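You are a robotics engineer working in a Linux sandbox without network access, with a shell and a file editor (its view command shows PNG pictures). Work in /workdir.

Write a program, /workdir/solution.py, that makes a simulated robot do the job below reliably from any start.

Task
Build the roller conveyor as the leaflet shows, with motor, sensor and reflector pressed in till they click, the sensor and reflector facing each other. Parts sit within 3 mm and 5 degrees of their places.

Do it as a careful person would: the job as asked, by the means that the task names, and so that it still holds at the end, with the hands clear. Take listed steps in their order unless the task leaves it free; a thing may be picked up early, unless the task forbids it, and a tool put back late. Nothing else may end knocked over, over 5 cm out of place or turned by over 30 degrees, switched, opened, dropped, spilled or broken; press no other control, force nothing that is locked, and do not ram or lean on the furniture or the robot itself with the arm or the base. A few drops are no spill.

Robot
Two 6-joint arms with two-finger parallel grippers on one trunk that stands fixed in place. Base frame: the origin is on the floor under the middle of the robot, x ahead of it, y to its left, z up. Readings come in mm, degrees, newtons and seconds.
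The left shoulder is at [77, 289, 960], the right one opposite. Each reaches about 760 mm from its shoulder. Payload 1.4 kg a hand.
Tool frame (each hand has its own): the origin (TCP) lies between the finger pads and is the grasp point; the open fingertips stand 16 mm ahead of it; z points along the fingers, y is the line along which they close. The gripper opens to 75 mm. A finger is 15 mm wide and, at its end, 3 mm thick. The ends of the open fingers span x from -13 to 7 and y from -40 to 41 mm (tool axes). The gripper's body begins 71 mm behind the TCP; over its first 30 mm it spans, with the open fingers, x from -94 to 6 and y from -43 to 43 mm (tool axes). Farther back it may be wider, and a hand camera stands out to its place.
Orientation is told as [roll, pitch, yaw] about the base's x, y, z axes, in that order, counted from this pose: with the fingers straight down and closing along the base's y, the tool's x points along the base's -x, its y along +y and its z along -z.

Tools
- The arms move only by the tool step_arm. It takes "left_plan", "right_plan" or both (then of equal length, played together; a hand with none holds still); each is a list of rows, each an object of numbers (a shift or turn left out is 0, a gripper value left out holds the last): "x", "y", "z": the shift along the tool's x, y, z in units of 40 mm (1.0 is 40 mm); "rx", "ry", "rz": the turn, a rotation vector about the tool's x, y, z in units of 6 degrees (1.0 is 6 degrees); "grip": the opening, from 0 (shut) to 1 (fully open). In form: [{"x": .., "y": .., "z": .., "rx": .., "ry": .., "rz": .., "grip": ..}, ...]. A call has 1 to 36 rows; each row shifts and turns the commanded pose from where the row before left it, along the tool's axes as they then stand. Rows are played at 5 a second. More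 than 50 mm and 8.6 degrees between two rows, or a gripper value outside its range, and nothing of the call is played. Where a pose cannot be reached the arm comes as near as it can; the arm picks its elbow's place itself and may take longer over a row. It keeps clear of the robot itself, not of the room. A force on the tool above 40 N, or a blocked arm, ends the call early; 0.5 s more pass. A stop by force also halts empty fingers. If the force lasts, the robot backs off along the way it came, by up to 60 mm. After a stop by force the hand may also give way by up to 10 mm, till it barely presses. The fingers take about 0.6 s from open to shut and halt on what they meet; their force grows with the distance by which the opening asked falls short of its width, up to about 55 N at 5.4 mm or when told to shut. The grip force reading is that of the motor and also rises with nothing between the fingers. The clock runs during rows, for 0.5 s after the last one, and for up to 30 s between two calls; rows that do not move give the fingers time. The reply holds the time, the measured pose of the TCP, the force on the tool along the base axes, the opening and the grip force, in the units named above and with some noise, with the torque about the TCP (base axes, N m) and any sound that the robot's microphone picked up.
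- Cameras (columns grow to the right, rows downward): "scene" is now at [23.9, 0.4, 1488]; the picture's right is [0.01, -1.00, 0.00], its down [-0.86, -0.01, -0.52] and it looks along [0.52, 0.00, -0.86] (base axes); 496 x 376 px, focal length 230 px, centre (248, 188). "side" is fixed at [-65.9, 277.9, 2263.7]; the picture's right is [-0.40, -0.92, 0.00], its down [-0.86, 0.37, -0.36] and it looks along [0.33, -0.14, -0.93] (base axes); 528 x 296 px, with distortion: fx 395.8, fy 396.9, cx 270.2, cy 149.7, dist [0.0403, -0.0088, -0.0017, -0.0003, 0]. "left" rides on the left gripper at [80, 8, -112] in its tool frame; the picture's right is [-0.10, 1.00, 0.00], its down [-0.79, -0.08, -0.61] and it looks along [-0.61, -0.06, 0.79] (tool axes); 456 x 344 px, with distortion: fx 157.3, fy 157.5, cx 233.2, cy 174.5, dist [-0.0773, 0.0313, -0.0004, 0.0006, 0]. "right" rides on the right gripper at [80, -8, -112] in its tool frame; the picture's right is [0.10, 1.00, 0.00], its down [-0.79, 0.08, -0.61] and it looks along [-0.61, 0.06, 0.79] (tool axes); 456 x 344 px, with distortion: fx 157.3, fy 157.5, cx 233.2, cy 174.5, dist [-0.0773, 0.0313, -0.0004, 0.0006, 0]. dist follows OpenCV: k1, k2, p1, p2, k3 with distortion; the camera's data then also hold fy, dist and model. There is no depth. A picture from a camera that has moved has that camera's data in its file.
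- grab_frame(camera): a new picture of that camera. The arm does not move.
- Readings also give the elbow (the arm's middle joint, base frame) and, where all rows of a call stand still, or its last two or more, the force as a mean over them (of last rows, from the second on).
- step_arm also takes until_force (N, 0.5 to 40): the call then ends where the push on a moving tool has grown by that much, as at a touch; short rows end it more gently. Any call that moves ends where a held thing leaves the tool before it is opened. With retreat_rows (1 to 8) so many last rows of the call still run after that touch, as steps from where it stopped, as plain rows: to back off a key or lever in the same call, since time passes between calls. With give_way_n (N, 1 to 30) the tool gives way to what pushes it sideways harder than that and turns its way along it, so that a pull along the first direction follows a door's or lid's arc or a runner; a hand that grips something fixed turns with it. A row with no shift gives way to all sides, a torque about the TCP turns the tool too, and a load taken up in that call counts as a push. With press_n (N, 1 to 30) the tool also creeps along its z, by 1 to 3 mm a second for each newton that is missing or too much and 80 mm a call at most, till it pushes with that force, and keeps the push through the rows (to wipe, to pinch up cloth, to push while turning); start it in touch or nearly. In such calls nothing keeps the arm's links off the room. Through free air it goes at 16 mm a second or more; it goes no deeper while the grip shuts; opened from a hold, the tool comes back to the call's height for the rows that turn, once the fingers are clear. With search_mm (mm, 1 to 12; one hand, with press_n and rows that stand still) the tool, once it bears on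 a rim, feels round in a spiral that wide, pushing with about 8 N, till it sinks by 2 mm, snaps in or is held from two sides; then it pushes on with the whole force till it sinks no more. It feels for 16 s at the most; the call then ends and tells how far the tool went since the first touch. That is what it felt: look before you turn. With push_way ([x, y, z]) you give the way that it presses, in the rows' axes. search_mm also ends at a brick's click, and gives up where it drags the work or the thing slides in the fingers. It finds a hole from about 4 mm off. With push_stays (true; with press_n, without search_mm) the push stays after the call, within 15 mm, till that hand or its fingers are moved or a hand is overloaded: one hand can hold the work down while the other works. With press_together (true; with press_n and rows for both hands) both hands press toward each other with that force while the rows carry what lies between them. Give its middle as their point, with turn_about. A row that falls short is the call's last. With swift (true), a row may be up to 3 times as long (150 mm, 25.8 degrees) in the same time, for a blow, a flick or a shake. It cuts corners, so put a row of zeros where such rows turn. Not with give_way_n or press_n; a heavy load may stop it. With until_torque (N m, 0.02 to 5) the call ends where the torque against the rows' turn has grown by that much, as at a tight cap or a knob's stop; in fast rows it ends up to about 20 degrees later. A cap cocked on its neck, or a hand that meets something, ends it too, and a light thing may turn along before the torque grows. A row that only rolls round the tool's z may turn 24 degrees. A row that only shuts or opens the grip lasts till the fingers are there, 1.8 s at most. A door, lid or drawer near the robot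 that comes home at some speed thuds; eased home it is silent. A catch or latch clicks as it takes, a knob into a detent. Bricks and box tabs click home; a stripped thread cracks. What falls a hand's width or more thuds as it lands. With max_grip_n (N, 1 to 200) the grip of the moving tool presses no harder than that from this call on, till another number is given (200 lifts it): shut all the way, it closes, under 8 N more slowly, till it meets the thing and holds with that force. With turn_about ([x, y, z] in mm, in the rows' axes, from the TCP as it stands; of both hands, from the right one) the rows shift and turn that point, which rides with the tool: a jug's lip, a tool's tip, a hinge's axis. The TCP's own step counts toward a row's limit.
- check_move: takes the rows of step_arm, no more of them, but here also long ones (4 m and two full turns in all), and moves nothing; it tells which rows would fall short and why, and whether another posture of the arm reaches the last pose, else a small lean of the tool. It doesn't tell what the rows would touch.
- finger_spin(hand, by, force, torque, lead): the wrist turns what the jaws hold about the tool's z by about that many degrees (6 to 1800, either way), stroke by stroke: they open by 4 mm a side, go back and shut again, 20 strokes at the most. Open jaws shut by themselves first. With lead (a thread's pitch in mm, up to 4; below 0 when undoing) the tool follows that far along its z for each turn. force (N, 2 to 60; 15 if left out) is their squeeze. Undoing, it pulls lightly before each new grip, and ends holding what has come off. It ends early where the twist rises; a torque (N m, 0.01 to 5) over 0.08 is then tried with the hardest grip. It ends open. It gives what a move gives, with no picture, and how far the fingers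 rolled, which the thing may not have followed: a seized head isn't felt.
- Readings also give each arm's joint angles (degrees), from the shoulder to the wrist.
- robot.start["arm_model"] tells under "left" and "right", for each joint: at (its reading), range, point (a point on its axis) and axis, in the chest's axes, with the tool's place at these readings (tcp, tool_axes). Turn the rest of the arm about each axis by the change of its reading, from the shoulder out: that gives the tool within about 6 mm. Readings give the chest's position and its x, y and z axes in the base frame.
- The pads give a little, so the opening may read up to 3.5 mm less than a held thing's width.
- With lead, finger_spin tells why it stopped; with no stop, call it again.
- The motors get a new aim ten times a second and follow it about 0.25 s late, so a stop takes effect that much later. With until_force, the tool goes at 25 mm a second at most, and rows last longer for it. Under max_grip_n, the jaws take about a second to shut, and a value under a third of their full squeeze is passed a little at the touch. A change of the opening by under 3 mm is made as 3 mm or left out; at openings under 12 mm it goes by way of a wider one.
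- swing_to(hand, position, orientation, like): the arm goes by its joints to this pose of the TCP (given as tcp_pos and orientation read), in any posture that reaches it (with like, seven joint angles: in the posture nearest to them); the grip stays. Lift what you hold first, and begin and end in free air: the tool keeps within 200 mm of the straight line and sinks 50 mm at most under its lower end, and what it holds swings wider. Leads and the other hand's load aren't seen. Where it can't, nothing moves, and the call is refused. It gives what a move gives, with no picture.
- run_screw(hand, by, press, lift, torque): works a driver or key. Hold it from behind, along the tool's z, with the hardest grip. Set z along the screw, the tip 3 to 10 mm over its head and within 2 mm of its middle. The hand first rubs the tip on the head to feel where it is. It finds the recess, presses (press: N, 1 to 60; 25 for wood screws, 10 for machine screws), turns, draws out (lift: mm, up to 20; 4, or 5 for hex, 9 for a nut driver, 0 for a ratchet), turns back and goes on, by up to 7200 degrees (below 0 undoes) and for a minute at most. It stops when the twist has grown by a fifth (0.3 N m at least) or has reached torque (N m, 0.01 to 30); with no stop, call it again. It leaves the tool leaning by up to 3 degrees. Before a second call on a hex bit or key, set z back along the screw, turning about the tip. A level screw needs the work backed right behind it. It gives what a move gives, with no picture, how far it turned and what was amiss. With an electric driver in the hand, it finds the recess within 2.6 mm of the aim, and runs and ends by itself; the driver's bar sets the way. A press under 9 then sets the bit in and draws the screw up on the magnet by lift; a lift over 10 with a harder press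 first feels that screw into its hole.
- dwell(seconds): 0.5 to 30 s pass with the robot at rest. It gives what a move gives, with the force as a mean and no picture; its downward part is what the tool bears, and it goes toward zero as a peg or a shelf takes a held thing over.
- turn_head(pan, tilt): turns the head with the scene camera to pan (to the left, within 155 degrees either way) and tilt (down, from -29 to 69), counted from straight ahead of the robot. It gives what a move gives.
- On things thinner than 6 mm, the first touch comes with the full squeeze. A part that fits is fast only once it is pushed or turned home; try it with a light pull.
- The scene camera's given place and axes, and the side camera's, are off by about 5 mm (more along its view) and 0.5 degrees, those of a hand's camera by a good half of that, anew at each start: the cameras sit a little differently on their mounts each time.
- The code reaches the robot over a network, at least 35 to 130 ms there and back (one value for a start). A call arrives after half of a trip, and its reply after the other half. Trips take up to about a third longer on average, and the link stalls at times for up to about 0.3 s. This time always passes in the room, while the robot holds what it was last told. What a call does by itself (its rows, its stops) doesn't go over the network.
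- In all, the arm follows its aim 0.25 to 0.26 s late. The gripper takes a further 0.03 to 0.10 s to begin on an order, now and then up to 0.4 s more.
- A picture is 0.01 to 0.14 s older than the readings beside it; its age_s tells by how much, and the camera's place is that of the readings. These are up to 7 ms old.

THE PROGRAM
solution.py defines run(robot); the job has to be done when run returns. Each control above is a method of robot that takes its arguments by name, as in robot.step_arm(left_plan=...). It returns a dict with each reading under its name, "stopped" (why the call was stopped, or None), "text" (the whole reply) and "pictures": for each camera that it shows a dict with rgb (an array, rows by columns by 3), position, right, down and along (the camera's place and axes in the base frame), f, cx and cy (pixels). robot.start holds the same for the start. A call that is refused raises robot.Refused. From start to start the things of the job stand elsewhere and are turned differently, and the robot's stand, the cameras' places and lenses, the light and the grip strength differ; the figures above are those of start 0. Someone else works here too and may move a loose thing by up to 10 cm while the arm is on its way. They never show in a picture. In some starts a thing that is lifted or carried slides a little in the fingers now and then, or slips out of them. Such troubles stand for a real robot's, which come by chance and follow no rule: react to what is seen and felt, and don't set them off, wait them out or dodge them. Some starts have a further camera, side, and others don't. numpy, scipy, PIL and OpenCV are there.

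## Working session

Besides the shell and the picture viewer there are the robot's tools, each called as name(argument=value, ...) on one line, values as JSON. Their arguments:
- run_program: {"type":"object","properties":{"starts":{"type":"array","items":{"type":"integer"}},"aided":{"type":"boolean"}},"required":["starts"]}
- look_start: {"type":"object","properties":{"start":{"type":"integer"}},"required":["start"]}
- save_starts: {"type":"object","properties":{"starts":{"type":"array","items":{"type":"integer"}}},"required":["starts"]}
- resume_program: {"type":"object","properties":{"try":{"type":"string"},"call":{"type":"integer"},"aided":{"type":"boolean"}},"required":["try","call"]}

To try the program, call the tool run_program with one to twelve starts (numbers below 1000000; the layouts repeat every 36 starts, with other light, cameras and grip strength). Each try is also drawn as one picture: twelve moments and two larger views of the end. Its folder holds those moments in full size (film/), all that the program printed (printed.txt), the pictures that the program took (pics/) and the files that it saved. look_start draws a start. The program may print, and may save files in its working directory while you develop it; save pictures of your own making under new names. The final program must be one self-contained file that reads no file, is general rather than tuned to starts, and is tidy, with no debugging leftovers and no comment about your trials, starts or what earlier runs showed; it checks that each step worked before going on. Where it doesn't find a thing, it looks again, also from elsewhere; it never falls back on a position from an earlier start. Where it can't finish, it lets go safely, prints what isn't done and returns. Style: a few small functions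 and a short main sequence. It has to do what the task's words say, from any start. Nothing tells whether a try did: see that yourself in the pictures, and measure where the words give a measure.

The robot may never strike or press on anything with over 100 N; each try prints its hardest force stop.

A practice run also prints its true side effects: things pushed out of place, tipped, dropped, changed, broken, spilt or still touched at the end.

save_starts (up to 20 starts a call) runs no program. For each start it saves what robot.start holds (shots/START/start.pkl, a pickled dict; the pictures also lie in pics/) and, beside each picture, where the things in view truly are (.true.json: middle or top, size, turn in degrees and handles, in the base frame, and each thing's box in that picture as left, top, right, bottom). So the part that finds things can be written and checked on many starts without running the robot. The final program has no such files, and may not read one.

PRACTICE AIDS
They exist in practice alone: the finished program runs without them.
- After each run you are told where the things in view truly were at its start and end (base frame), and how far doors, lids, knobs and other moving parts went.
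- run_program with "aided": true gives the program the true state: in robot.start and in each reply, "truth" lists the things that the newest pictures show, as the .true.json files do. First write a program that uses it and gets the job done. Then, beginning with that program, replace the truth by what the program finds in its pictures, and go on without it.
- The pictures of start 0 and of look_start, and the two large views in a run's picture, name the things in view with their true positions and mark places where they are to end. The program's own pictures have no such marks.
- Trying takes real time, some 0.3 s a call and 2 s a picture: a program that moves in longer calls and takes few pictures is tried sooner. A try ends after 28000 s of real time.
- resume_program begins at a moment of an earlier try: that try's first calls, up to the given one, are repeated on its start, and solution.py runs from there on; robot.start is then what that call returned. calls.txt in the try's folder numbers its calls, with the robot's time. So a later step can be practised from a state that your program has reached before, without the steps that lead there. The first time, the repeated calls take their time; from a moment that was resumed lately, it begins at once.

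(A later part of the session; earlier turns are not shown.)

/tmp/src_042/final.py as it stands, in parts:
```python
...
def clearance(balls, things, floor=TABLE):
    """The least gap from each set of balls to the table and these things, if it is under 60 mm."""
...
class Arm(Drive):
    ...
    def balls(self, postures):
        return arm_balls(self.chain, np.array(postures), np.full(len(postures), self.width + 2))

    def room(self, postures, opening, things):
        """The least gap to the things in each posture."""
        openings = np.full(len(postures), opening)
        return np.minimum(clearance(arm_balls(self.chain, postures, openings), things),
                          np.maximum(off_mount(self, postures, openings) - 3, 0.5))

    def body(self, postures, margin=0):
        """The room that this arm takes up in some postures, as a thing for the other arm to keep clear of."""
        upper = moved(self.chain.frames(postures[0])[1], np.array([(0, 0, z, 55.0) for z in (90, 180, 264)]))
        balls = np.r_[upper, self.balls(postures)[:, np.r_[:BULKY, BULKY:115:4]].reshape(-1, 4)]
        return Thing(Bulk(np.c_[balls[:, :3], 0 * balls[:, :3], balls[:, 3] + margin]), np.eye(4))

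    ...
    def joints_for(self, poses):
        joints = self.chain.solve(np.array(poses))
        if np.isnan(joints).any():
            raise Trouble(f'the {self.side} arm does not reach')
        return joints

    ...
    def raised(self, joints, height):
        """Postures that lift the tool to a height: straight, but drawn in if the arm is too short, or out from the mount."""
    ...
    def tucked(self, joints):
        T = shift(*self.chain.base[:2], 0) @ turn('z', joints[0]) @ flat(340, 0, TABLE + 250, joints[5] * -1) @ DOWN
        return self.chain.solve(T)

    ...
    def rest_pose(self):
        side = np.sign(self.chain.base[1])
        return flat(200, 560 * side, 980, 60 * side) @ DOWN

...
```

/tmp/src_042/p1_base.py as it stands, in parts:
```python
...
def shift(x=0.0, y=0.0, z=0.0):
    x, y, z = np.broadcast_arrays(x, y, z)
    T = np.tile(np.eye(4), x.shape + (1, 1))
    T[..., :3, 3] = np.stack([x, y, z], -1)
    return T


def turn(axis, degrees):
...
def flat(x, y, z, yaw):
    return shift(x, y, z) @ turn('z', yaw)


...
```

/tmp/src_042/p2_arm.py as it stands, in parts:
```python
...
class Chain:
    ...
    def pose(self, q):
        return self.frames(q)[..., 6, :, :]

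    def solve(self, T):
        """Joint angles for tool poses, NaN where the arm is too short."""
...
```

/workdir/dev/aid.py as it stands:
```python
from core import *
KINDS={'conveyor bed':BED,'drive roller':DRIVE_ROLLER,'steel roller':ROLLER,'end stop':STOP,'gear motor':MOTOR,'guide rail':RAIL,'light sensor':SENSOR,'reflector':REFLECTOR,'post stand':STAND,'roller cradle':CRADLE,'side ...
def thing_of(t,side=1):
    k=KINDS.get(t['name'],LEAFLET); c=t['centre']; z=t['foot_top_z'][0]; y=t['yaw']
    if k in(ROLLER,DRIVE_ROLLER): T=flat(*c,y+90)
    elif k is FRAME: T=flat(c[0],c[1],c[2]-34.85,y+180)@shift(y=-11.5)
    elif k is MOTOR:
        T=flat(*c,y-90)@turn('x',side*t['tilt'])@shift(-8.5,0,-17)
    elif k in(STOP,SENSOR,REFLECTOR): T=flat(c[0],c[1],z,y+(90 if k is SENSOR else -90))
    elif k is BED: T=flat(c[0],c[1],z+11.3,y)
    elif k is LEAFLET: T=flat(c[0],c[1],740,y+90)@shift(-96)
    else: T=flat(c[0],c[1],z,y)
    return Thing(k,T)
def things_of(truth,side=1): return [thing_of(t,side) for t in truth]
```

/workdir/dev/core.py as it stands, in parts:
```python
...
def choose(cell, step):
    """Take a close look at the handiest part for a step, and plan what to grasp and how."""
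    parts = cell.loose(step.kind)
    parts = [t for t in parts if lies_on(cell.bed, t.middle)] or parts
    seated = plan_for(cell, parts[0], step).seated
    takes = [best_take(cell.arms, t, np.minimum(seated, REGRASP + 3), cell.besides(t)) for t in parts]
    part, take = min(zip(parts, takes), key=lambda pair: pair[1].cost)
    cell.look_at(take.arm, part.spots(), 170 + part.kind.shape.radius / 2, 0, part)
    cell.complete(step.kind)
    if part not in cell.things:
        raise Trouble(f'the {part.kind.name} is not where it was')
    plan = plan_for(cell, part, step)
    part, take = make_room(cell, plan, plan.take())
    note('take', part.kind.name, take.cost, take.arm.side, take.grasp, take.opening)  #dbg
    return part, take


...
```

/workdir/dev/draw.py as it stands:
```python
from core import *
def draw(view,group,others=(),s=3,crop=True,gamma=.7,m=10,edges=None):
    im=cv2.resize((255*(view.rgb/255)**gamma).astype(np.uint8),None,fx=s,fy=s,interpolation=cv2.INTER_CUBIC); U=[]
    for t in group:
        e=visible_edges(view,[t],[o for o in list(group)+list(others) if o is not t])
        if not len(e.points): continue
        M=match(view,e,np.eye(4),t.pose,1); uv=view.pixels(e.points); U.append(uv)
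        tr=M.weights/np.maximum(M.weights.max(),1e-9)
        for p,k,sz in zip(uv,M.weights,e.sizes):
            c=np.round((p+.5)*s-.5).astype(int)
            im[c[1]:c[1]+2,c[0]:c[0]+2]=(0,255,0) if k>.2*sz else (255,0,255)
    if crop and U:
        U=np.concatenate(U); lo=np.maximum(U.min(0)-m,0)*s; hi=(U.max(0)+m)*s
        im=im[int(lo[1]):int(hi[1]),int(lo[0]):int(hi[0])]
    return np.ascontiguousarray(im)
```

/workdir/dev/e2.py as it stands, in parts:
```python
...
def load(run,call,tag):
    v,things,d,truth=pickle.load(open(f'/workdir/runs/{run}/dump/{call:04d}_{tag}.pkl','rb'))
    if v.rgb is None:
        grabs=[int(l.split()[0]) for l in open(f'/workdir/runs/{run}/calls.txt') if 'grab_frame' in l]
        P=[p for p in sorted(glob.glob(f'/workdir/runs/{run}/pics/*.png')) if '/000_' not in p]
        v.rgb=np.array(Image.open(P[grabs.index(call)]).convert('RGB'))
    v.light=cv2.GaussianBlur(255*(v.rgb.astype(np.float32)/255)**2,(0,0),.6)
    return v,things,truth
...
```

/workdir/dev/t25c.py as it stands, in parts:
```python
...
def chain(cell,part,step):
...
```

run_program(starts=[166,167,168,169,170,171,172,173,174,175,176,177], aided=true)

```text
start 166: the program ran to its end; ended at 1634 s after 877 calls; force stops 0; side effects: none; picture: runs/042_start166/film.png
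truly, at the start (base frame, mm): conveyor bed middle [424.0, 65.0, 752.0], turned -86.0 degrees; side frame middle [436.0, 409.0, 775.0], turned -84.0 degrees; guide rail middle [253.0, 347.0, 748.0], turned -108.0 degrees; side frame middle [500.0, 463.0, 775.0], turned 87.0 degrees; guide rail middle [345.0, 400.0, 748.0], turned -105.0 degrees; drive roller middle [365.0, -290.0, 759.0], turned -90.0 degrees; steel roller middle [354.0, -425.0, 751.0], turned 124.0 degrees; steel roller middle [678.0, -184.0, 751.0], turned 73.0 degrees; steel roller middle [443.0, -242.0, 751.0], turned 178.0 degrees; steel roller middle [242.0, -85.0, 751.0], turned -7.0 degrees; end stop middle [590.0, -350.0, 770.0], turned -104.0 degrees; gear motor middle [259.0, 145.0, 754.0], turned -66.0 degrees; light sensor middle [502.0, -179.0, 800.0], turned -86.0 degrees; reflector middle [506.0, -244.0, 800.0], turned -86.0 degrees; roller cradle middle [365.0, -245.0, 746.0], turned -90.0 degrees; conveyor leaflet middle [707.0, 122.0, 873.0], turned -80.0 degrees
truly, at the end (base frame, mm): conveyor bed middle [424.0, 65.0, 752.0], turned -86.0 degrees; side frame middle [481.0, 69.0, 786.0], turned 94.0 degrees; guide rail middle [377.0, 61.0, 817.0], turned 94.0 degrees; side frame middle [366.0, 60.0, 786.0], turned -86.0 degrees; guide rail middle [469.0, 68.0, 817.0], turned 94.0 degrees; drive roller middle [417.0, 145.0, 796.0], turned -86.0 degrees; steel roller middle [419.0, 104.0, 796.0], turned -86.0 degrees; steel roller middle [428.0, -15.0, 796.0], turned 94.0 degrees; steel roller middle [428.0, 25.0, 796.0], turned -86.0 degrees; steel roller middle [423.0, 65.0, 796.0], turned 94.0 degrees; end stop middle [431.0, -41.0, 807.0], turned -86.0 degrees; gear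 motor middle [426.0, 145.0, 768.0], turned -86.0 degrees; light sensor middle [339.0, 19.0, 803.0], turned -86.0 degrees; reflector middle [514.0, 31.0, 803.0], turned -86.0 degrees; roller cradle middle [365.0, -245.0, 746.0], turned -90.0 degrees
built 152

start 167: the program ran to its end; ended at 1956 s after 1037 calls; force stops 0; side effects: none; picture: runs/042_start167/film.png
truly, at the start (base frame, mm): conveyor bed middle [512.0, 57.0, 752.0], turned -95.0 degrees; side frame middle [431.0, 435.0, 775.0], turned -93.0 degrees; guide rail middle [298.0, 353.0, 748.0], turned 99.0 degrees; side frame middle [696.0, 449.0, 775.0], turned -61.0 degrees; guide rail middle [370.0, 339.0, 748.0], turned 87.0 degrees; drive roller middle [560.0, -448.0, 751.0], turned 20.0 degrees; steel roller middle [296.0, -295.0, 751.0], turned 169.0 degrees; steel roller middle [315.0, -41.0, 751.0], turned -153.0 degrees; steel roller middle [432.0, -182.0, 759.0], turned -88.0 degrees; steel roller middle [707.0, -328.0, 751.0], turned 103.0 degrees; end stop middle [559.0, -344.0, 770.0], turned -97.0 degrees; gear motor middle [627.0, -216.0, 754.0], turned 34.0 degrees; light sensor middle [545.0, -201.0, 800.0], turned -101.0 degrees; reflector middle [533.0, -265.0, 800.0], turned -101.0 degrees; roller cradle middle [433.0, -224.0, 746.0], turned -88.0 degrees; post stand middle [539.0, -233.0, 749.0], turned -101.0 degrees
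truly, at the end (base frame, mm): conveyor bed middle [512.0, 57.0, 752.0], turned -95.0 degrees; side frame middle [570.0, 53.0, 786.0], turned 85.0 degrees; guide rail middle [558.0, 54.0, 817.0], turned 85.0 degrees; side frame middle [454.0, 62.0, 786.0], turned -95.0 degrees; guide rail middle [466.0, 61.0, 817.0], turned -94.0 degrees; drive roller middle [518.0, 137.0, 796.0], turned 85.0 degrees; steel roller middle [512.0, 58.0, 796.0], turned 86.0 degrees; steel roller middle [515.0, 97.0, 796.0], turned -95.0 degrees; steel roller middle [508.0, 17.0, 796.0], turned -95.0 degrees; steel roller middle [505.0, -23.0, 796.0], turned 85.0 degrees; end stop middle [505.0, -48.0, 807.0], turned -95.0 degrees; gear motor middle [526.0, 137.0, 768.0], turned -94.0 degrees; light sensor middle [422.0, 25.0, 803.0], turned -95.0 degrees; reflector middle [597.0, 11.0, 803.0], turned -94.0 degrees
built 259

start 168: the program ran to its end; ended at 1528 s after 819 calls; force stops 0; side effects: none; picture: runs/042_start168/film.png
truly, at the start (base frame, mm): conveyor bed middle [517.0, 199.0, 752.0], turned -86.0 degrees; side frame middle [445.0, 500.0, 775.0], turned -100.0 degrees; guide rail middle [340.0, 426.0, 748.0], turned 76.0 degrees; side frame middle [624.0, 504.0, 775.0], turned 20.0 degrees; guide rail middle [327.0, 223.0, 748.0], turned -74.0 degrees; drive roller middle [328.0, 46.0, 751.0], turned 177.0 degrees; steel roller middle [391.0, -260.0, 759.0], turned -80.0 degrees; steel roller middle [710.0, -179.0, 751.0], turned -77.0 degrees; steel roller middle [466.0, -135.0, 751.0], turned 176.0 degrees; steel roller middle [284.0, 56.0, 751.0], turned -3.0 degrees; end stop middle [625.0, -266.0, 770.0], turned -74.0 degrees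; gear motor middle [591.0, 16.0, 757.0], turned -84.0 degrees; light sensor middle [539.0, -123.0, 800.0], turned -93.0 degrees; reflector middle [535.0, -188.0, 800.0], turned -93.0 degrees; roller cradle middle [376.0, -172.0, 746.0], turned -80.0 degrees; post stand middle [537.0, -156.0, 749.0], turned -93.0 degrees
truly, at the end (base frame, mm): conveyor bed middle [517.0, 199.0, 752.0], turned -86.0 degrees; side frame middle [574.0, 203.0, 786.0], turned 94.0 degrees; guide rail middle [470.0, 196.0, 817.0], turned -86.0 degrees; side frame middle [459.0, 195.0, 786.0], turned -86.0 degrees; guide rail middle [562.0, 203.0, 817.0], turned 94.0 degrees; drive roller middle [510.0, 279.0, 796.0], turned -86.0 degrees; steel roller middle [519.0, 160.0, 796.0], turned -86.0 degrees; steel roller middle [522.0, 120.0, 796.0], turned 94.0 degrees; steel roller middle [516.0, 200.0, 796.0], turned -86.0 degrees; steel roller middle [513.0, 239.0, 796.0], turned 94.0 degrees; end stop middle [526.0, 94.0, 807.0], turned -86.0 degrees; gear motor middle [519.0, 279.0, 768.0], turned -86.0 degrees; light sensor middle [433.0, 153.0, 803.0], turned -86.0 degrees; reflector middle [608.0, 166.0, 803.0], turned -87.0 degrees
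built 137

start 169: the program ran to its end; ended at 1756 s after 953 calls; force stops 0; side effects: none; picture: runs/042_start169/film.png
truly, at the start (base frame, mm): conveyor bed middle [457.0, 45.0, 752.0], turned -12.0 degrees; side frame middle [488.0, 326.0, 775.0], turned -89.0 degrees; guide rail middle [316.0, 415.0, 748.0], turned -92.0 degrees; side frame middle [612.0, 375.0, 775.0], turned -68.0 degrees; guide rail middle [404.0, 298.0, 748.0], turned 66.0 degrees; drive roller middle [402.0, -284.0, 759.0], turned -91.0 degrees; steel roller middle [585.0, -389.0, 751.0], turned -84.0 degrees; steel roller middle [347.0, -430.0, 751.0], turned -44.0 degrees; steel roller middle [599.0, -438.0, 751.0], turned -85.0 degrees; steel roller middle [301.0, -298.0, 751.0], turned -178.0 degrees; end stop middle [630.0, -344.0, 770.0], turned -85.0 degrees; gear motor middle [661.0, -289.0, 754.0], turned 37.0 degrees; light sensor middle [521.0, -207.0, 800.0], turned -91.0 degrees; reflector middle [519.0, -272.0, 800.0], turned -91.0 degrees; roller cradle middle [403.0, -238.0, 746.0], turned -91.0 degrees; post stand middle [520.0, -239.0, 749.0], turned -91.0 degrees
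truly, at the end (base frame, mm): conveyor bed middle [457.0, 45.0, 752.0], turned -12.0 degrees; side frame middle [468.0, 101.0, 786.0], turned 168.0 degrees; guide rail middle [466.0, 90.0, 817.0], turned 169.0 degrees; side frame middle [445.0, -12.0, 786.0], turned -12.0 degrees; guide rail middle [447.0, -1.0, 817.0], turned -12.0 degrees; drive roller middle [378.0, 60.0, 796.0], turned -11.0 degrees; steel roller middle [535.0, 28.0, 796.0], turned -11.0 degrees; steel roller middle [457.0, 44.0, 796.0], turned -11.0 degrees; steel roller middle [496.0, 35.0, 796.0], turned -11.0 degrees; steel roller middle [417.0, 52.0, 796.0], turned -11.0 degrees; end stop middle [560.0, 22.0, 807.0], turned -11.0 degrees; gear motor middle [380.0, 69.0, 768.0], turned -12.0 degrees; light sensor middle [478.0, -49.0, 803.0], turned -12.0 degrees; reflector middle [514.0, 123.0, 803.0], turned -11.0 degrees; roller cradle middle [403.0, -239.0, 746.0], turned -91.0 degrees
built 204

start 170: the program ran to its end; ended at 2407 s after 1191 calls; force stops 0; side effects: none; picture: runs/042_start170/film.png
truly, at the start (base frame, mm): conveyor bed middle [341.0, 115.0, 752.0], turned 151.0 degrees; side frame middle [388.0, 446.0, 775.0], turned -85.0 degrees; guide rail middle [226.0, 436.0, 748.0], turned -71.0 degrees; side frame middle [569.0, 485.0, 775.0], turned -33.0 degrees; guide rail middle [315.0, 408.0, 748.0], turned -93.0 degrees; drive roller middle [341.0, -239.0, 759.0], turned -85.0 degrees; steel roller middle [437.0, -421.0, 751.0], turned -22.0 degrees; steel roller middle [330.0, -107.0, 759.0], turned -85.0 degrees; steel roller middle [204.0, -210.0, 751.0], turned 34.0 degrees; steel roller middle [337.0, -195.0, 759.0],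 turned -85.0 degrees; end stop middle [463.0, -324.0, 770.0], turned -111.0 degrees; gear motor middle [222.0, -107.0, 754.0], turned -155.0 degrees; light sensor middle [534.0, -168.0, 800.0], turned -86.0 degrees; reflector middle [538.0, -233.0, 800.0], turned -86.0 degrees; roller cradle middle [337.0, -193.0, 746.0], turned -85.0 degrees; post stand middle [536.0, -201.0, 749.0], turned -86.0 degrees
truly, at the end (base frame, mm): conveyor bed middle [341.0, 115.0, 752.0], turned 151.0 degrees; side frame middle [312.0, 65.0, 786.0], turned -29.0 degrees; guide rail middle [363.0, 156.0, 817.0], turned 150.0 degrees; side frame middle [369.0, 166.0, 786.0], turned 151.0 degrees; guide rail middle [318.0, 74.0, 817.0], turned 151.0 degrees; drive roller middle [410.0, 76.0, 796.0], turned -29.0 degrees; steel roller middle [375.0, 95.0, 796.0], turned -29.0 degrees; steel roller middle [306.0, 135.0, 796.0], turned 151.0 degrees; steel roller middle [270.0, 153.0, 796.0], turned 151.0 degrees; steel roller middle [341.0, 115.0, 796.0], turned -29.0 degrees; end stop middle [247.0, 167.0, 807.0], turned -29.0 degrees; gear motor middle [407.0, 69.0, 768.0], turned 151.0 degrees; light sensor middle [349.0, 211.0, 803.0], turned 151.0 degrees; reflector middle [263.0, 58.0, 803.0], turned 151.0 degrees
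built 326

start 171: the program ran to its end; ended at 1964 s after 1120 calls; force stops 1, the hardest at 40 N; side effects: none; picture: runs/042_start171/film.png
truly, at the start (base frame, mm): conveyor bed middle [520.0, 163.0, 752.0], turned -91.0 degrees; side frame middle [480.0, 471.0, 775.0], turned -86.0 degrees; guide rail middle [325.0, 469.0, 748.0], turned 53.0 degrees; side frame middle [590.0, 443.0, 775.0], turned -77.0 degrees; guide rail middle [423.0, 515.0, 748.0], turned 94.0 degrees; drive roller middle [425.0, -186.0, 759.0], turned -84.0 degrees; steel roller middle [598.0, -329.0, 751.0], turned 93.0 degrees; steel roller middle [303.0, 13.0, 751.0], turned 27.0 degrees; steel roller middle [321.0, -171.0, 751.0], turned -172.0 degrees; steel roller middle [488.0, -366.0, 751.0], turned 22.0 degrees; end stop middle [569.0, -277.0, 770.0], turned -101.0 degrees; gear motor middle [626.0, -110.0, 754.0], turned 111.0 degrees; light sensor middle [536.0, -96.0, 800.0], turned -89.0 degrees; reflector middle [537.0, -161.0, 800.0], turned -89.0 degrees; roller cradle middle [421.0, -141.0, 746.0], turned -84.0 degrees; post stand middle [536.0, -129.0, 749.0], turned -89.0 degrees
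truly, at the end (base frame, mm): conveyor bed middle [527.0, 163.0, 752.0], turned -93.0 degrees; side frame middle [584.0, 160.0, 786.0], turned 87.0 degrees; guide rail middle [572.0, 161.0, 817.0], turned 87.0 degrees; side frame middle [469.0, 166.0, 786.0], turned -93.0 degrees; guide rail middle [480.0, 165.0, 817.0], turned -93.0 degrees; drive roller middle [530.0, 243.0, 796.0], turned -93.0 degrees; steel roller middle [524.0, 123.0, 796.0], turned 87.0 degrees; steel roller middle [528.0, 203.0, 796.0], turned 87.0 degrees; steel roller middle [526.0, 163.0, 796.0], turned -93.0 degrees; steel roller middle [522.0, 83.0, 796.0], turned 87.0 degrees; end stop middle [523.0, 57.0, 807.0], turned 87.0 degrees; gear motor middle [539.0, 242.0, 768.0], turned -92.0 degrees; light sensor middle [438.0, 127.0, 803.0], turned -93.0 degrees; reflector middle [613.0, 119.0, 803.0], turned -93.0 degrees
built 212

start 172: the program ran to its end; ended at 1765 s after 948 calls; force stops 0; side effects: none; picture: runs/042_start172/film.png
truly, at the start (base frame, mm): conveyor bed middle [490.0, 15.0, 752.0], turned 177.0 degrees; side frame middle [595.0, 355.0, 775.0], turned -73.0 degrees; guide rail middle [420.0, 355.0, 748.0], turned -92.0 degrees; side frame middle [362.0, 323.0, 775.0], turned -87.0 degrees; guide rail middle [497.0, 354.0, 748.0], turned 76.0 degrees; drive roller middle [568.0, -441.0, 751.0], turned -99.0 degrees; steel roller middle [470.0, -320.0, 759.0], turned -100.0 degrees; steel roller middle [374.0, -197.0, 751.0], turned 4.0 degrees; steel roller middle [719.0, -264.0, 751.0], turned -72.0 degrees; steel roller middle [485.0, -233.0, 759.0], turned -100.0 degrees; end stop middle [640.0, -369.0, 770.0], turned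 -85.0 degrees; gear motor middle [534.0, 184.0, 754.0], turned -124.0 degrees; light sensor middle [596.0, -189.0, 800.0], turned -83.0 degrees; reflector middle [604.0, -254.0, 800.0], turned -83.0 degrees; roller cradle middle [485.0, -232.0, 746.0], turned -100.0 degrees; post stand middle [600.0, -222.0, 749.0], turned -83.0 degrees
truly, at the end (base frame, mm): conveyor bed middle [490.0, 16.0, 752.0], turned 177.0 degrees; side frame middle [493.0, 73.0, 786.0], turned 177.0 degrees; guide rail middle [488.0, -31.0, 817.0], turned 177.0 degrees; side frame middle [487.0, -42.0, 786.0], turned -3.0 degrees; guide rail middle [493.0, 61.0, 817.0], turned -3.0 degrees; drive roller middle [570.0, 9.0, 796.0], turned -3.0 degrees; steel roller middle [489.0, 15.0, 796.0], turned -3.0 degrees; steel roller middle [530.0, 12.0, 796.0], turned -3.0 degrees; steel roller middle [410.0, 19.0, 796.0], turned -3.0 degrees; steel roller middle [450.0, 17.0, 796.0], turned -3.0 degrees; end stop middle [384.0, 21.0, 807.0], turned -3.0 degrees; gear motor middle [570.0, 3.0, 768.0], turned 177.0 degrees; light sensor middle [456.0, 105.0, 803.0], turned 177.0 degrees; reflector middle [445.0, -70.0, 803.0], turned 177.0 degrees
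built 183

start 173: the program ran to its end; ended at 1767 s after 908 calls; force stops 0; side effects: none; picture: runs/042_start173/film.png
truly, at the start (base frame, mm): conveyor bed middle [418.0, 132.0, 752.0], turned -85.0 degrees; side frame middle [444.0, 482.0, 775.0], turned -96.0 degrees; guide rail middle [279.0, 391.0, 748.0], turned -72.0 degrees; side frame middle [670.0, 388.0, 775.0], turned 24.0 degrees; guide rail middle [357.0, 410.0, 748.0], turned -78.0 degrees; drive roller middle [363.0, -204.0, 759.0], turned -94.0 degrees; steel roller middle [359.0, -248.0, 759.0], turned -94.0 degrees; steel roller middle [284.0, -113.0, 751.0], turned 1.0 degrees; steel roller middle [544.0, -346.0, 751.0], turned 101.0 degrees; steel roller middle [237.0, 58.0, 751.0], turned -165.0 degrees; end stop middle [408.0, -347.0, 770.0], turned -100.0 degrees; gear motor middle [235.0, -165.0, 754.0], turned -73.0 degrees; light sensor middle [484.0, -101.0, 800.0], turned -79.0 degrees; reflector middle [496.0, -165.0, 800.0], turned -79.0 degrees; roller cradle middle [366.0, -159.0, 746.0], turned -94.0 degrees; conveyor leaflet middle [699.0, 74.0, 873.0], turned -84.0 degrees
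truly, at the end (base frame, mm): conveyor bed middle [418.0, 132.0, 752.0], turned -85.0 degrees; side frame middle [476.0, 136.0, 786.0], turned 95.0 degrees; guide rail middle [371.0, 127.0, 817.0], turned 95.0 degrees; side frame middle [360.0, 126.0, 786.0], turned -85.0 degrees; guide rail middle [464.0, 135.0, 817.0], turned 95.0 degrees; drive roller middle [410.0, 211.0, 796.0], turned -85.0 degrees; steel roller middle [423.0, 52.0, 796.0], turned -85.0 degrees; steel roller middle [420.0, 91.0, 796.0], turned 95.0 degrees; steel roller middle [418.0, 131.0, 796.0], turned 95.0 degrees; steel roller middle [414.0, 171.0, 796.0], turned -86.0 degrees; end stop middle [425.0, 25.0, 807.0], turned -85.0 degrees; gear motor middle [419.0, 212.0, 768.0], turned -85.0 degrees; light sensor middle [334.0, 84.0, 803.0], turned -86.0 degrees; reflector middle [509.0, 99.0, 803.0], turned -85.0 degrees
built 177

start 174: the program ran to its end; ended at 1882 s after 926 calls; force stops 0; side effects: none; picture: runs/042_start174/film.png
truly, at the start (base frame, mm): conveyor bed middle [369.0, 29.0, 752.0], turned -92.0 degrees; side frame middle [387.0, 465.0, 775.0], turned 98.0 degrees; guide rail middle [219.0, 295.0, 748.0], turned -96.0 degrees; side frame middle [515.0, 460.0, 775.0], turned 99.0 degrees; guide rail middle [302.0, 421.0, 748.0], turned -85.0 degrees; drive roller middle [610.0, -232.0, 751.0], turned 27.0 degrees; steel roller middle [329.0, -426.0, 751.0], turned -69.0 degrees; steel roller middle [196.0, -218.0, 751.0], turned 165.0 degrees; steel roller middle [203.0, 85.0, 751.0], turned 163.0 degrees; steel roller middle [557.0, -441.0, 751.0], turned -90.0 degrees; end stop middle [594.0, -336.0, 770.0], turned -61.0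 degrees; gear motor middle [204.0, -66.0, 754.0], turned -29.0 degrees; light sensor middle [423.0, -218.0, 800.0], turned -102.0 degrees; reflector middle [409.0, -281.0, 800.0], turned -102.0 degrees; roller cradle middle [315.0, -245.0, 746.0], turned -90.0 degrees; post stand middle [416.0, -250.0, 749.0], turned -102.0 degrees
truly, at the end (base frame, mm): conveyor bed middle [369.0, 29.0, 752.0], turned -92.0 degrees; side frame middle [311.0, 31.0, 786.0], turned -92.0 degrees; guide rail middle [322.0, 30.0, 817.0], turned 88.0 degrees; side frame middle [427.0, 26.0, 786.0], turned 88.0 degrees; guide rail middle [415.0, 26.0, 817.0], turned 88.0 degrees; drive roller middle [371.0, 108.0, 796.0], turned 88.0 degrees; steel roller middle [369.0, 69.0, 796.0], turned -92.0 degrees; steel roller middle [364.0, -52.0, 796.0], turned 88.0 degrees; steel roller middle [367.0, -12.0, 796.0], turned 87.0 degrees; steel roller middle [369.0, 28.0, 796.0], turned -92.0 degrees; end stop middle [365.0, -78.0, 807.0], turned -92.0 degrees; gear motor middle [380.0, 109.0, 768.0], turned -92.0 degrees; light sensor middle [280.0, -8.0, 803.0], turned -92.0 degrees; reflector middle [455.0, -15.0, 803.0], turned -92.0 degrees; roller cradle middle [315.0, -245.0, 746.0], turned -90.0 degrees; post stand middle [415.0, -249.0, 749.0], turned -102.0 degrees
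built 256

start 175: the program ran to its end; ended at 1745 s after 973 calls; force stops 0; side effects: conv mirror is still touched; picture: runs/042_start175/film.png
truly, at the start (base frame, mm): conveyor bed middle [443.0, -8.0, 752.0], turned 157.0 degrees; side frame middle [451.0, 367.0, 775.0], turned -102.0 degrees; guide rail middle [356.0, 332.0, 748.0], turned 80.0 degrees; side frame middle [703.0, 390.0, 775.0], turned -39.0 degrees; guide rail middle [293.0, 281.0, 748.0], turned -87.0 degrees; drive roller middle [301.0, -276.0, 751.0], turned 179.0 degrees; steel roller middle [656.0, -470.0, 751.0], turned -46.0 degrees; steel roller middle [372.0, -492.0, 751.0], turned 51.0 degrees; steel roller middle [707.0, -290.0, 751.0], turned 25.0 degrees; steel roller middle [415.0, -296.0, 759.0], turned -90.0 degrees; end stop middle [589.0, -391.0, 770.0], turned -92.0 degrees; gear motor middle [503.0, -456.0, 754.0], turned 2.0 degrees; light sensor middle [531.0, -269.0, 800.0], turned -77.0 degrees; reflector middle [545.0, -332.0, 800.0], turned -77.0 degrees; roller cradle middle [415.0, -295.0, 746.0], turned -90.0 degrees; post stand middle [538.0, -300.0, 749.0], turned -77.0 degrees
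truly, at the end (base frame, mm): conveyor bed middle [443.0, -8.0, 752.0], turned 157.0 degrees; side frame middle [420.0, -61.0, 786.0], turned -23.0 degrees; guide rail middle [425.0, -51.0, 817.0], turned -23.0 degrees; side frame middle [465.0, 45.0, 786.0], turned 157.0 degrees; guide rail middle [461.0, 34.0, 817.0], turned -23.0 degrees; drive roller middle [516.0, -40.0, 796.0], turned 157.0 degrees; steel roller middle [406.0, 7.0, 796.0], turned -23.0 degrees; steel roller middle [479.0, -25.0, 796.0], turned 157.0 degrees; steel roller middle [368.0, 22.0, 796.0], turned 157.0 degrees; steel roller middle [442.0, -10.0, 796.0], turned -23.0 degrees; end stop middle [345.0, 33.0, 807.0], turned -23.0 degrees; gear motor middle [514.0, -47.0, 768.0], turned 157.0 degrees; light sensor middle [441.0, 88.0, 803.0], turned 157.0 degrees; reflector middle [372.0, -74.0, 803.0], turned 156.0 degrees; roller cradle middle [415.0, -296.0, 746.0], turned -90.0 degrees; post stand middle [538.0, -300.0, 749.0], turned -77.0 degrees
not finished: 12 too many troubles

start 176: the program ran to its end; ended at 1596 s after 867 calls; force stops 0; side effects: none; picture: runs/042_start176/film.png
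truly, at the start (base frame, mm): conveyor bed middle [431.0, 158.0, 752.0], turned -86.0 degrees; side frame middle [432.0, 489.0, 775.0], turned -92.0 degrees; guide rail middle [259.0, 256.0, 748.0], turned -73.0 degrees; side frame middle [668.0, 570.0, 775.0], turned -111.0 degrees; guide rail middle [345.0, 466.0, 748.0], turned -96.0 degrees; drive roller middle [260.0, -163.0, 751.0], turned -22.0 degrees; steel roller middle [482.0, -340.0, 751.0], turned 141.0 degrees; steel roller middle [376.0, -40.0, 759.0], turned -87.0 degrees; steel roller middle [378.0, -84.0, 759.0], turned -87.0 degrees; steel roller middle [614.0, -138.0, 751.0], turned -173.0 degrees; end stop middle [552.0, -247.0, 770.0], turned -68.0 degrees; gear motor middle [250.0, 88.0, 754.0], turned -74.0 degrees; light sensor middle [523.0, -83.0, 800.0], turned -97.0 degrees; reflector middle [514.0, -147.0, 800.0], turned -97.0 degrees; roller cradle middle [379.0, -127.0, 746.0], turned -87.0 degrees; post stand middle [518.0, -115.0, 749.0], turned -97.0 degrees
truly, at the end (base frame, mm): conveyor bed middle [431.0, 158.0, 752.0], turned -86.0 degrees; side frame middle [488.0, 162.0, 786.0], turned 95.0 degrees; guide rail middle [384.0, 154.0, 817.0], turned -86.0 degrees; side frame middle [373.0, 154.0, 786.0], turned -86.0 degrees; guide rail middle [476.0, 161.0, 817.0], turned 95.0 degrees; drive roller middle [424.0, 238.0, 796.0], turned 94.0 degrees; steel roller middle [427.0, 198.0, 796.0], turned 94.0 degrees; steel roller middle [432.0, 158.0, 796.0], turned -86.0 degrees; steel roller middle [436.0, 78.0, 796.0], turned -86.0 degrees; steel roller middle [434.0, 119.0, 796.0], turned 94.0 degrees; end stop middle [439.0, 52.0, 807.0], turned -86.0 degrees; gear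 motor middle [433.0, 239.0, 768.0], turned -86.0 degrees; light sensor middle [347.0, 112.0, 803.0], turned -86.0 degrees; reflector middle [521.0, 125.0, 803.0], turned -85.0 degrees
built 167

start 177: the program ran to its end; ended at 1814 s after 985 calls; force stops 0; side effects: none; picture: runs/042_start177/film.png
truly, at the start (base frame, mm): conveyor bed middle [406.0, 57.0, 752.0], turned 155.0 degrees; side frame middle [445.0, 354.0, 775.0], turned 93.0 degrees; guide rail middle [284.0, 468.0, 748.0], turned 111.0 degrees; side frame middle [545.0, 402.0, 775.0], turned -81.0 degrees; guide rail middle [357.0, 412.0, 748.0], turned -87.0 degrees; drive roller middle [386.0, -291.0, 759.0], turned -81.0 degrees; steel roller middle [549.0, -405.0, 751.0], turned 101.0 degrees; steel roller middle [586.0, -221.0, 751.0], turned -176.0 degrees; steel roller middle [415.0, -457.0, 751.0], turned -160.0 degrees; steel roller middle [270.0, -317.0, 751.0], turned 150.0 degrees; end stop middle [505.0, -354.0, 770.0], turned -84.0 degrees; gear motor middle [476.0, -135.0, 754.0], turned 22.0 degrees; light sensor middle [506.0, -228.0, 800.0], turned -85.0 degrees; reflector middle [511.0, -293.0, 800.0], turned -85.0 degrees; roller cradle middle [379.0, -246.0, 746.0], turned -81.0 degrees; post stand middle [508.0, -261.0, 749.0], turned -85.0 degrees
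truly, at the end (base frame, mm): conveyor bed middle [406.0, 57.0, 752.0], turned 155.0 degrees; side frame middle [380.0, 5.0, 786.0], turned -25.0 degrees; guide rail middle [426.0, 99.0, 817.0], turned -25.0 degrees; side frame middle [430.0, 109.0, 786.0], turned 155.0 degrees; guide rail middle [386.0, 15.0, 817.0], turned 154.0 degrees; drive roller middle [478.0, 22.0, 796.0], turned -25.0 degrees; steel roller middle [369.0, 73.0, 796.0], turned 154.0 degrees; steel roller middle [333.0, 90.0, 796.0], turned -26.0 degrees; steel roller middle [441.0, 39.0, 796.0], turned -26.0 degrees; steel roller middle [405.0, 56.0, 796.0], turned 154.0 degrees; end stop middle [310.0, 104.0, 807.0], turned -26.0 degrees; gear motor middle [474.0, 16.0, 768.0], turned 154.0 degrees; light sensor middle [407.0, 153.0, 803.0], turned 155.0 degrees; reflector middle [332.0, -5.0, 803.0], turned 155.0 degrees; roller cradle middle [379.0, -246.0, 746.0], turned -81.0 degrees
built 161
```

```bash
cd /workdir/runs; for d in 042_start*; do echo "$d: $(grep TROUBLE $d/notes.txt | awk '{$2="";$3=""; print}' | sed 's/  */ /g; s/ the / /; s/is not where it was/moved/' | tr '\n' ';' | cut -c1-330)"; done; awk '/STEP 12/{p=1} p' 042_start175/notes.txt | grep -vE "nudge|twins|refresh [^r]" | cut -c1-260 | head -60
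```

```text
042_start166: 334 steel roller moved;
042_start167: 137 motor is not in the fingers as it should be;158 right arm was held up;
042_start168: 
042_start169: 205 side frame moved;554 something is in way to the steel roller;582 steel roller moved;604 something is in way to the steel roller;
042_start170: 251 left arm was held up;292 left arm was held up;576 right arm does not reach;
042_start171: 204 left arm was held up;
042_start172: 189 side frame moved;
042_start173: 119 motor is not in the fingers as it should be;387 steel roller moved;
042_start174: 127 motor is not in the fingers as it should be;414 steel roller moved;
042_start175: 947 left arm was held up;948 right arm was held up;950 right arm was held up;956 left arm was held up;959 right arm was held up;962 right arm was held up;965 right arm was held up;968 right arm was held up;970 right arm was held up;
042_start176: 279 drive roller moved;
042_start177: 
911 1642s STEP 12 reflector
916 1659s refresh reflector 0.94 1.01 1.76 off [10.1 -0.7 0.8]
916 1659s room [2.26] [reflector]
916 1659s take reflector 2.26 right 96 32.00
920 1669s refresh reflector 0.94 0.72 3.52 off [7.4 0.1 0.5]
922 1672s close 30 0.66 80.17 [0.2 0.4 -0.1 0.1 0.2 -1.4]
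922 1672s close 30 0.66 148.94 [0.1 0.1 0.5 0.0 0.0 -1.3]
924 1674s close 0 0.62 97.05 [0.1 0.7 0.1 -0.3 0.3 -0.0]
924 1674s close 0 0.62 245.01 [-0.0 0.2 0.1 -0.1 0.0 -0.0]
925 1676s gripped 13.00 12 [0.7 1.3 2.7 -0.2 -0.2 -0.0]
927 1678s load 0.79 0 [-0.2 0.3 0.3 -0.1 0.1 -0.0] 13.00
929 1688s watch 8.31 321.42 49.47
933 1699s view 0.67 762.34 [-2.5 -2.1 1.4 -0.2 0.1 -0.2]
933 1699s bed [0.8 -1.1 44.1 0.4 0.4 0.1] true [40.3 86.7 96.7] err [-1.8 0.2 -0.6]
934 1699s view 0.75 544.61 [-1.4 0.4 0.4 -0.4 0.8 0.2]
934 1699s load 0.74 0 [1.3 0.4 -0.4 -0.3 -0.5 -0.0] 13.00
934 1699s both [1.7 -0.6 44.6 -0.2 0.1 0.1] true [40.3 86.7 96.7] err [-0.8 -0.4 -0.1]
934 1699s easiest [-0.3 3.1 0.9 -0.0]
936 1702s view 0.68 841.46 [-2.2 -1.9 0.7 -0.2 -0.1 -0.2]
936 1702s bed [-0.9 -6.4 21.0 -5.7 4.3 -0.1] true [38.9 85.0 69.7] err [-0.2 0.1 2.9]
938 1704s view 0.68 846.83 [-2.9 -1.8 1.7 -0.2 -0.1 -0.2]
938 1704s bed [0.1 -6.0 20.2 -5.5 4.5 -1.6] true [39.3 84.0 69.7] err [-0.4 -0.3 2.1]
938 1704s aimed [-0.2 0.7 0.0 0.4 -0.3 1.6] [0.5 0.3 1.0] 2
939 1706s dipped 12.20 [-3.8 -3.4 10.6 -4.6 5.8 -1.5]
940 1707s slid 1 [0.9 -0.6 8.9 -4.4 5.7 -1.8]
941 1708s slid 2 [2.1 -0.4 9.7 -5.0 5.8 -2.1]
942 1710s slid 3 [1.1 0.6 9.7 -5.5 5.6 -2.2]
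943 1713s upright [1.8 -1.4 4.3 -0.8 0.3 -0.0]
945 1715s view 0.72 809.23 [-1.6 -2.2 -0.2 -0.4 -0.2 -0.1]
945 1715s bed [0.5 -1.2 1.5 -0.8 0.5 -0.1] true [40.0 87.6 52.7] err [-0.4 -0.5 0.7]
945 1715s sunk 1.19 1.74
946 1722s EVENT step_arm [left hand out of reach, approached as far as the arm can: row 32 (row 32: the arm would meet the other arm; short by 22.0 mm and 5.0 degrees)]
947 1723s TROUBLE the left arm was held up
948 1724s EVENT step_arm [right hand out of reach, approached as far as the arm can: row 2 (row 2: the arm would meet the other arm; short by 5.0 mm and 1.0 degrees)]
948 1724s TROUBLE the right arm was held up
950 1726s EVENT step_arm [right hand out of reach, approached as far as the arm can: row 1 (row 1: the arm would meet the other arm; short by 14.0 mm and 1.0 degrees)]
950 1726s TROUBLE the right arm was held up
951 1727s EVENT step_arm [heard: snap]
955 1732s EVENT step_arm [left hand out of reach, approached as far as the arm can: row 2 (row 2: the arm would meet the other arm; short by 7.0 mm and 2.0 degrees)]
956 1733s TROUBLE the left arm was held up
958 1735s EVENT step_arm [right hand out of reach, approached as far as the arm can: row 1 (row 1: the arm would meet the other arm; short by 14.0 mm and 1.0 degrees)]
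959 1736s TROUBLE the right arm was held up
961 1738s EVENT step_arm [right hand out of reach, approached as far as the arm can: row 1 (row 1: the arm would meet the other arm; short by 13.0 mm and 1.0 degrees)]
962 1738s TROUBLE the right arm was held up
964 1740s EVENT step_arm [right hand out of reach, approached as far as the arm can: row 1 (row 1: the arm would meet the other arm; short by 15.0 mm and 1.0 degrees)]
965 1741s TROUBLE the right arm was held up
967 1742s EVENT step_arm [right hand out of reach, approached as far as the arm can: row 1 (row 1: the arm would meet the other arm; short by 14.0 mm and 1.0 degrees)]
968 1743s TROUBLE the right arm was held up
970 1745s EVENT step_arm [right hand out of reach, approached as far as the arm can: row 1 (row 1: the arm would meet the other arm; short by 14.0 mm and 2.0 degrees)]
970 1745s TROUBLE the right arm was held up
```

```bash
cd /workdir/runs; awk '$1>=928 && $1<=960' 042_start175/trace.txt | grep -E "^9[0-9][0-9] [lr] " | cut -c1-62,150-200 | cut -c1-110; awk '/^946 l/{p=1} /^947/{p=0} p' 042_start175/trace.txt | sed -n '2,38p' | awk 'NR%3==0' ; sed -n '944,953p' 042_start175/calls.txt; grep -h "meet the other" 04*/notes.txt 03*/notes.txt | grep -v "^9[4-7]" | cut -c1-150 | head; grep -c "meet the other" 0[34]*/notes.txt | grep -v ":0"
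```

```text
928 r 36 q 27.28 41.67 -39.89 -5.49 9.16 -49.39 lag 0.62 -1.68
929 r 9 q 27.40 40.74 -17.91 -15.69 9.31 -49.84 lag 0.63 1.11 
930 l 36 q -79.49 -1.57 31.76 -65.31 45.48 42.43 lag -0.57 1.0
931 l 1 q -79.51 -1.54 31.78 -65.50 45.52 42.47 lag -0.55 1.05
935 r 9 q 30.69 42.02 -15.20 -19.90 2.79 -54.17 lag 0.61 1.15 
937 r 5 q 30.71 41.96 -15.11 -19.87 3.01 -55.77 lag 0.10 -0.07.0
939 r 5 q 30.71 43.64 -15.49 -19.60 3.04 -55.70 lag 0.10 1.74 
940 r 3 q 31.21 44.26 -16.15 -19.58 3.38 -56.48 lag 1.10 1.57 
941 r 3 q 31.58 43.90 -15.84 -19.88 2.97 -57.22 lag 1.52 -0.70
942 r 5 q 31.78 42.89 -14.25 -20.92 2.70 -57.59 lag 1.74 -0.44
943 r 13 q 27.84 42.77 -11.74 -23.99 8.74 -50.44 lag -0.40 -1.
944 r 6 q 27.84 43.20 -11.43 -24.70 8.32 -50.43 lag 0.10 1.86 
946 l 36 q -73.65 22.81 -16.39 -7.14 -0.09 -41.11 lag 19.78 -2
948 r 2 q 27.84 43.08 -11.37 -24.52 8.48 -50.46 lag 0.00 0.05 
949 r 2 q 27.84 43.10 -11.42 -24.42 8.55 -50.41 lag 0.00 -0.02
950 r 9 q 27.84 43.10 -11.42 -24.42 8.55 -50.41 lag -0.54 -4.4
951 r 2 q 27.72 43.64 -10.93 -25.46 9.21 -50.10 lag 0.12 -0.53
952 r 9 q 27.47 43.01 -10.57 -25.28 9.68 -49.97 lag -0.30 -4.0
954 r 2 q 27.43 42.92 -10.59 -25.18 9.82 -49.93 lag 0.05 0.09 
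955 l 36 q -73.65 22.98 -16.66 -6.96 -0.03 -41.00 lag 130.57 -74.8
957 r 2 q 27.43 42.93 -10.60 -25.16 9.81 -49.85 lag 0.00 -0.01
958 r 9 q 27.43 42.93 -10.60 -25.16 9.81 -49.85 lag -0.55 -4.5
960 r 2 q 27.43 42.93 -10.60 -25.16 9.81 -49.85 lag 0.00 0.00 
 [-79.5  -3.   29.9 -63.1  45.6  42.6]
 [-79.   -4.3  25.5 -57.6  45.   42. ]
 [-80.   -1.7  24.1 -55.8  43.7  39.6]
 [-80.7   1.7  18.6 -49.3  37.8  28.7]
 [-81.4   4.9  13.3 -43.1  32.3  18.3]
 [-82.2   8.9   7.  -35.6  25.5   5.7]
 [-83.   12.8   0.6 -28.1  18.7  -6.9]
 [-83.8  16.7  -5.7 -20.6  11.9 -19.5]
 [-84.6  20.7 -12.1 -13.    5.1 -32.2]
 [-80.4  24.2 -17.9  -5.8  -1.4 -43.4]
 [-69.   21.5 -15.3  -7.3  -0.1 -39.3]
 [-57.7  20.7 -14.1  -7.6   0.1 -36.3]
944 1714.8 s step_arm
945 1714.8 s grab_frame
946 1722.3 s step_arm
947 1723.1 s swing_to
948 1724.0 s step_arm
949 1725.0 s step_arm
950 1725.8 s step_arm
951 1726.8 s step_arm
952 1729.2 s step_arm
953 1730.0 s swing_to
631 1271s EVENT step_arm [left hand out of reach, approached as far as the arm can: row 20 (row 20: the arm would meet the other arm; short by 14.0 mm
035_start125/notes.txt:1
042_start175/notes.txt:9
```

View /workdir/runs/042_start175/film/11_1745s.png

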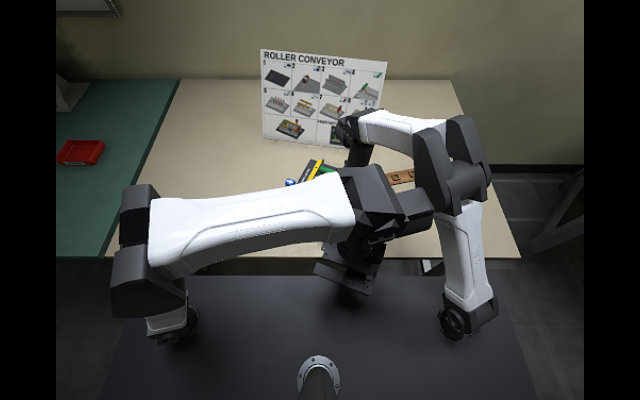

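```bash
cd /workdir/dev; cat > aa1.py <<'EOF'
from harness import *
np.set_printoptions(linewidth=200,suppress=True,precision=1)
core.note=lambda *a,**k:None
cell,i,n=pickle.load(open('../runs/042_start175/step12.pkl','rb')); L,R=cell.arms
R.q=np.array([27.84,43.20,-11.43,-24.70,8.32,-50.43]); R.width=13; L.width=75
L.q=np.array([-73.65,22.81,-16.39,-7.14,-0.09,-41.11])
b=L.balls([L.joints])[0]; body=R.body([R.joints],0).kind.bulk
d=norm(b[:,None,:3]-body[None,:,:3],axis=2)-b[:,None,3]-body[None,:,6]; k=np.unravel_index(d.argmin(),d.shape); print('at refusal',d.min(),k,b[k[0]],body[k[1]])
L.q=np.array([-79.51,-1.54,31.78,-65.50,45.52,42.47]); goal=L.joints_for(L.rest_pose()); self=L; things=cell.things
print('start',clearance(L.balls([L.joints]),[R.body([R.joints],0)],0),L.pose[:3,3])
partner=R.body([R.joints],15)
for height,tucks in [(h,()) for h in (0,90,140,190,250)]+[(250,t) for t in((0,),(1,),(0,1))]+[(0,'a'),(250,'a')]:
    up, down = self.raised(self.joints, TABLE + height), self.raised(goal, TABLE + height)[::-1]
    mid=[np.r_[goal[0],up[-1][1:]]] if tucks=='a' else [self.tucked((self.joints, goal)[i]) for i in tucks]
    corners = [up[-1]] + mid + [down[0]]
    across = np.concatenate([np.linspace(a, b, int(np.abs(b - a).max() / 1.5) + 2) for a, b in zip(corners, corners[1:])])
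    print(height,tucks,self.room(across, self.width + 2, things).min().round(1),clearance(self.balls([*up, *across[::2], *down]), [partner], 0).min().round(1))
EOF
python aa1.py; awk '/^631 l/{print}' ../runs/035_start125/trace.txt | cut -c1-70; awk '$1<631 && $2=="r"' ../runs/035_start125/trace.txt | tail -1 | cut -c1-70
```

```text
at refusal 26.126550970508376 (np.int64(6), np.int64(2)) [ 179.4  -97.6 1157.8   44. ] [ 242.1 -205.8 1152.6    0.    -0.     0.    55. ]
start [60.] [223.5 -23.5 957.4]
0 () 37.8 1.2
90 () 37.8 1.2
140 () 37.8 1.2
190 () 37.8 1.2
250 () 57.0 -0.2
250 (0,) 57.0 9.9
250 (1,) 57.0 -5.2
250 (0, 1) 57.0 4.6
0 a 37.8 -5.4
250 a 57.0 -3.3
631 l 36 q -29.39 -3.46 17.04 -14.96 29.09 53.18 lag -54.39 -9.31 21.9
630 r 5 q 51.78 49.97 -30.83 -41.67 6.54 46.43 lag 0.51 0.83 1.27 -1.4
```

```bash
cd /workdir/dev; cat >> aa1.py <<'EOF'
print()
for reach,z,pitch in itertools.product((200,240,280,340),(200,250,320),(0,)):
    def tucked(j): return self.chain.solve(shift(*self.chain.base[:2], 0) @ turn('z', j[0]) @ flat(reach, 0, TABLE + z, -j[5]) @ DOWN)
    for height in (0,):
        up, down = self.raised(self.joints, TABLE + 250), self.raised(goal, TABLE + 250)[::-1]
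        corners=[up[-1],tucked(self.joints),tucked(goal),down[0]]
        if np.isnan(corners).any(): print(reach,z,'nan'); continue
        across = np.concatenate([np.linspace(a, b, int(np.abs(b - a).max() / 1.5) + 2) for a, b in zip(corners, corners[1:])])
        print(reach,z,self.room(across, self.width + 2, things).min().round(1),clearance(self.balls([*up, *across[::2], *down]), [partner], 0).min().round(1),tucked(self.joints))
print(L.chain.low,L.chain.high)
EOF
python aa1.py | tail -14
```

```text
200 200 25.6 53.0 [-88.5  -6.6  29.4 -23.   -1.1 -37.1]
200 250 37.0 53.0 [-88.2  -7.3  18.6 -11.6  -1.1 -37.3]
200 320 36.6 53.0 [-87.9  -4.6   0.    4.4  -1.1 -37.6]
240 200 25.9 53.0 [-87.2   2.1  21.1 -23.4  -1.1 -38.3]
240 250 53.5 53.0 [-87.    1.3  10.5 -12.   -1.1 -38.5]
240 320 42.9 53.0 [-86.7   4.   -8.6   4.3  -1.1 -38.8]
280 200 27.3 21.8 [-86.3  10.6  11.6 -22.4  -1.1 -39.3]
280 250 55.0 53.0 [-86.1  10.    0.8 -11.1  -1.1 -39.4]
280 320 43.7 53.0 [-85.9  13.2 -19.3   5.9  -1.1 -39.7]
340 200 31.6 -22.8 [-85.3  23.7  -5.7 -18.2  -1.1 -40.3]
340 250 57.0 4.6 [-85.1  24.  -17.4  -6.7  -1.1 -40.4]
340 320 27.8 17.2 [-84.9  30.2 -43.4  13.1  -1.1 -40.7]
[-173.  -88.  -71. -178.  -88. -118.] [148. 118.  85.  -2.  88. 118.]
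```

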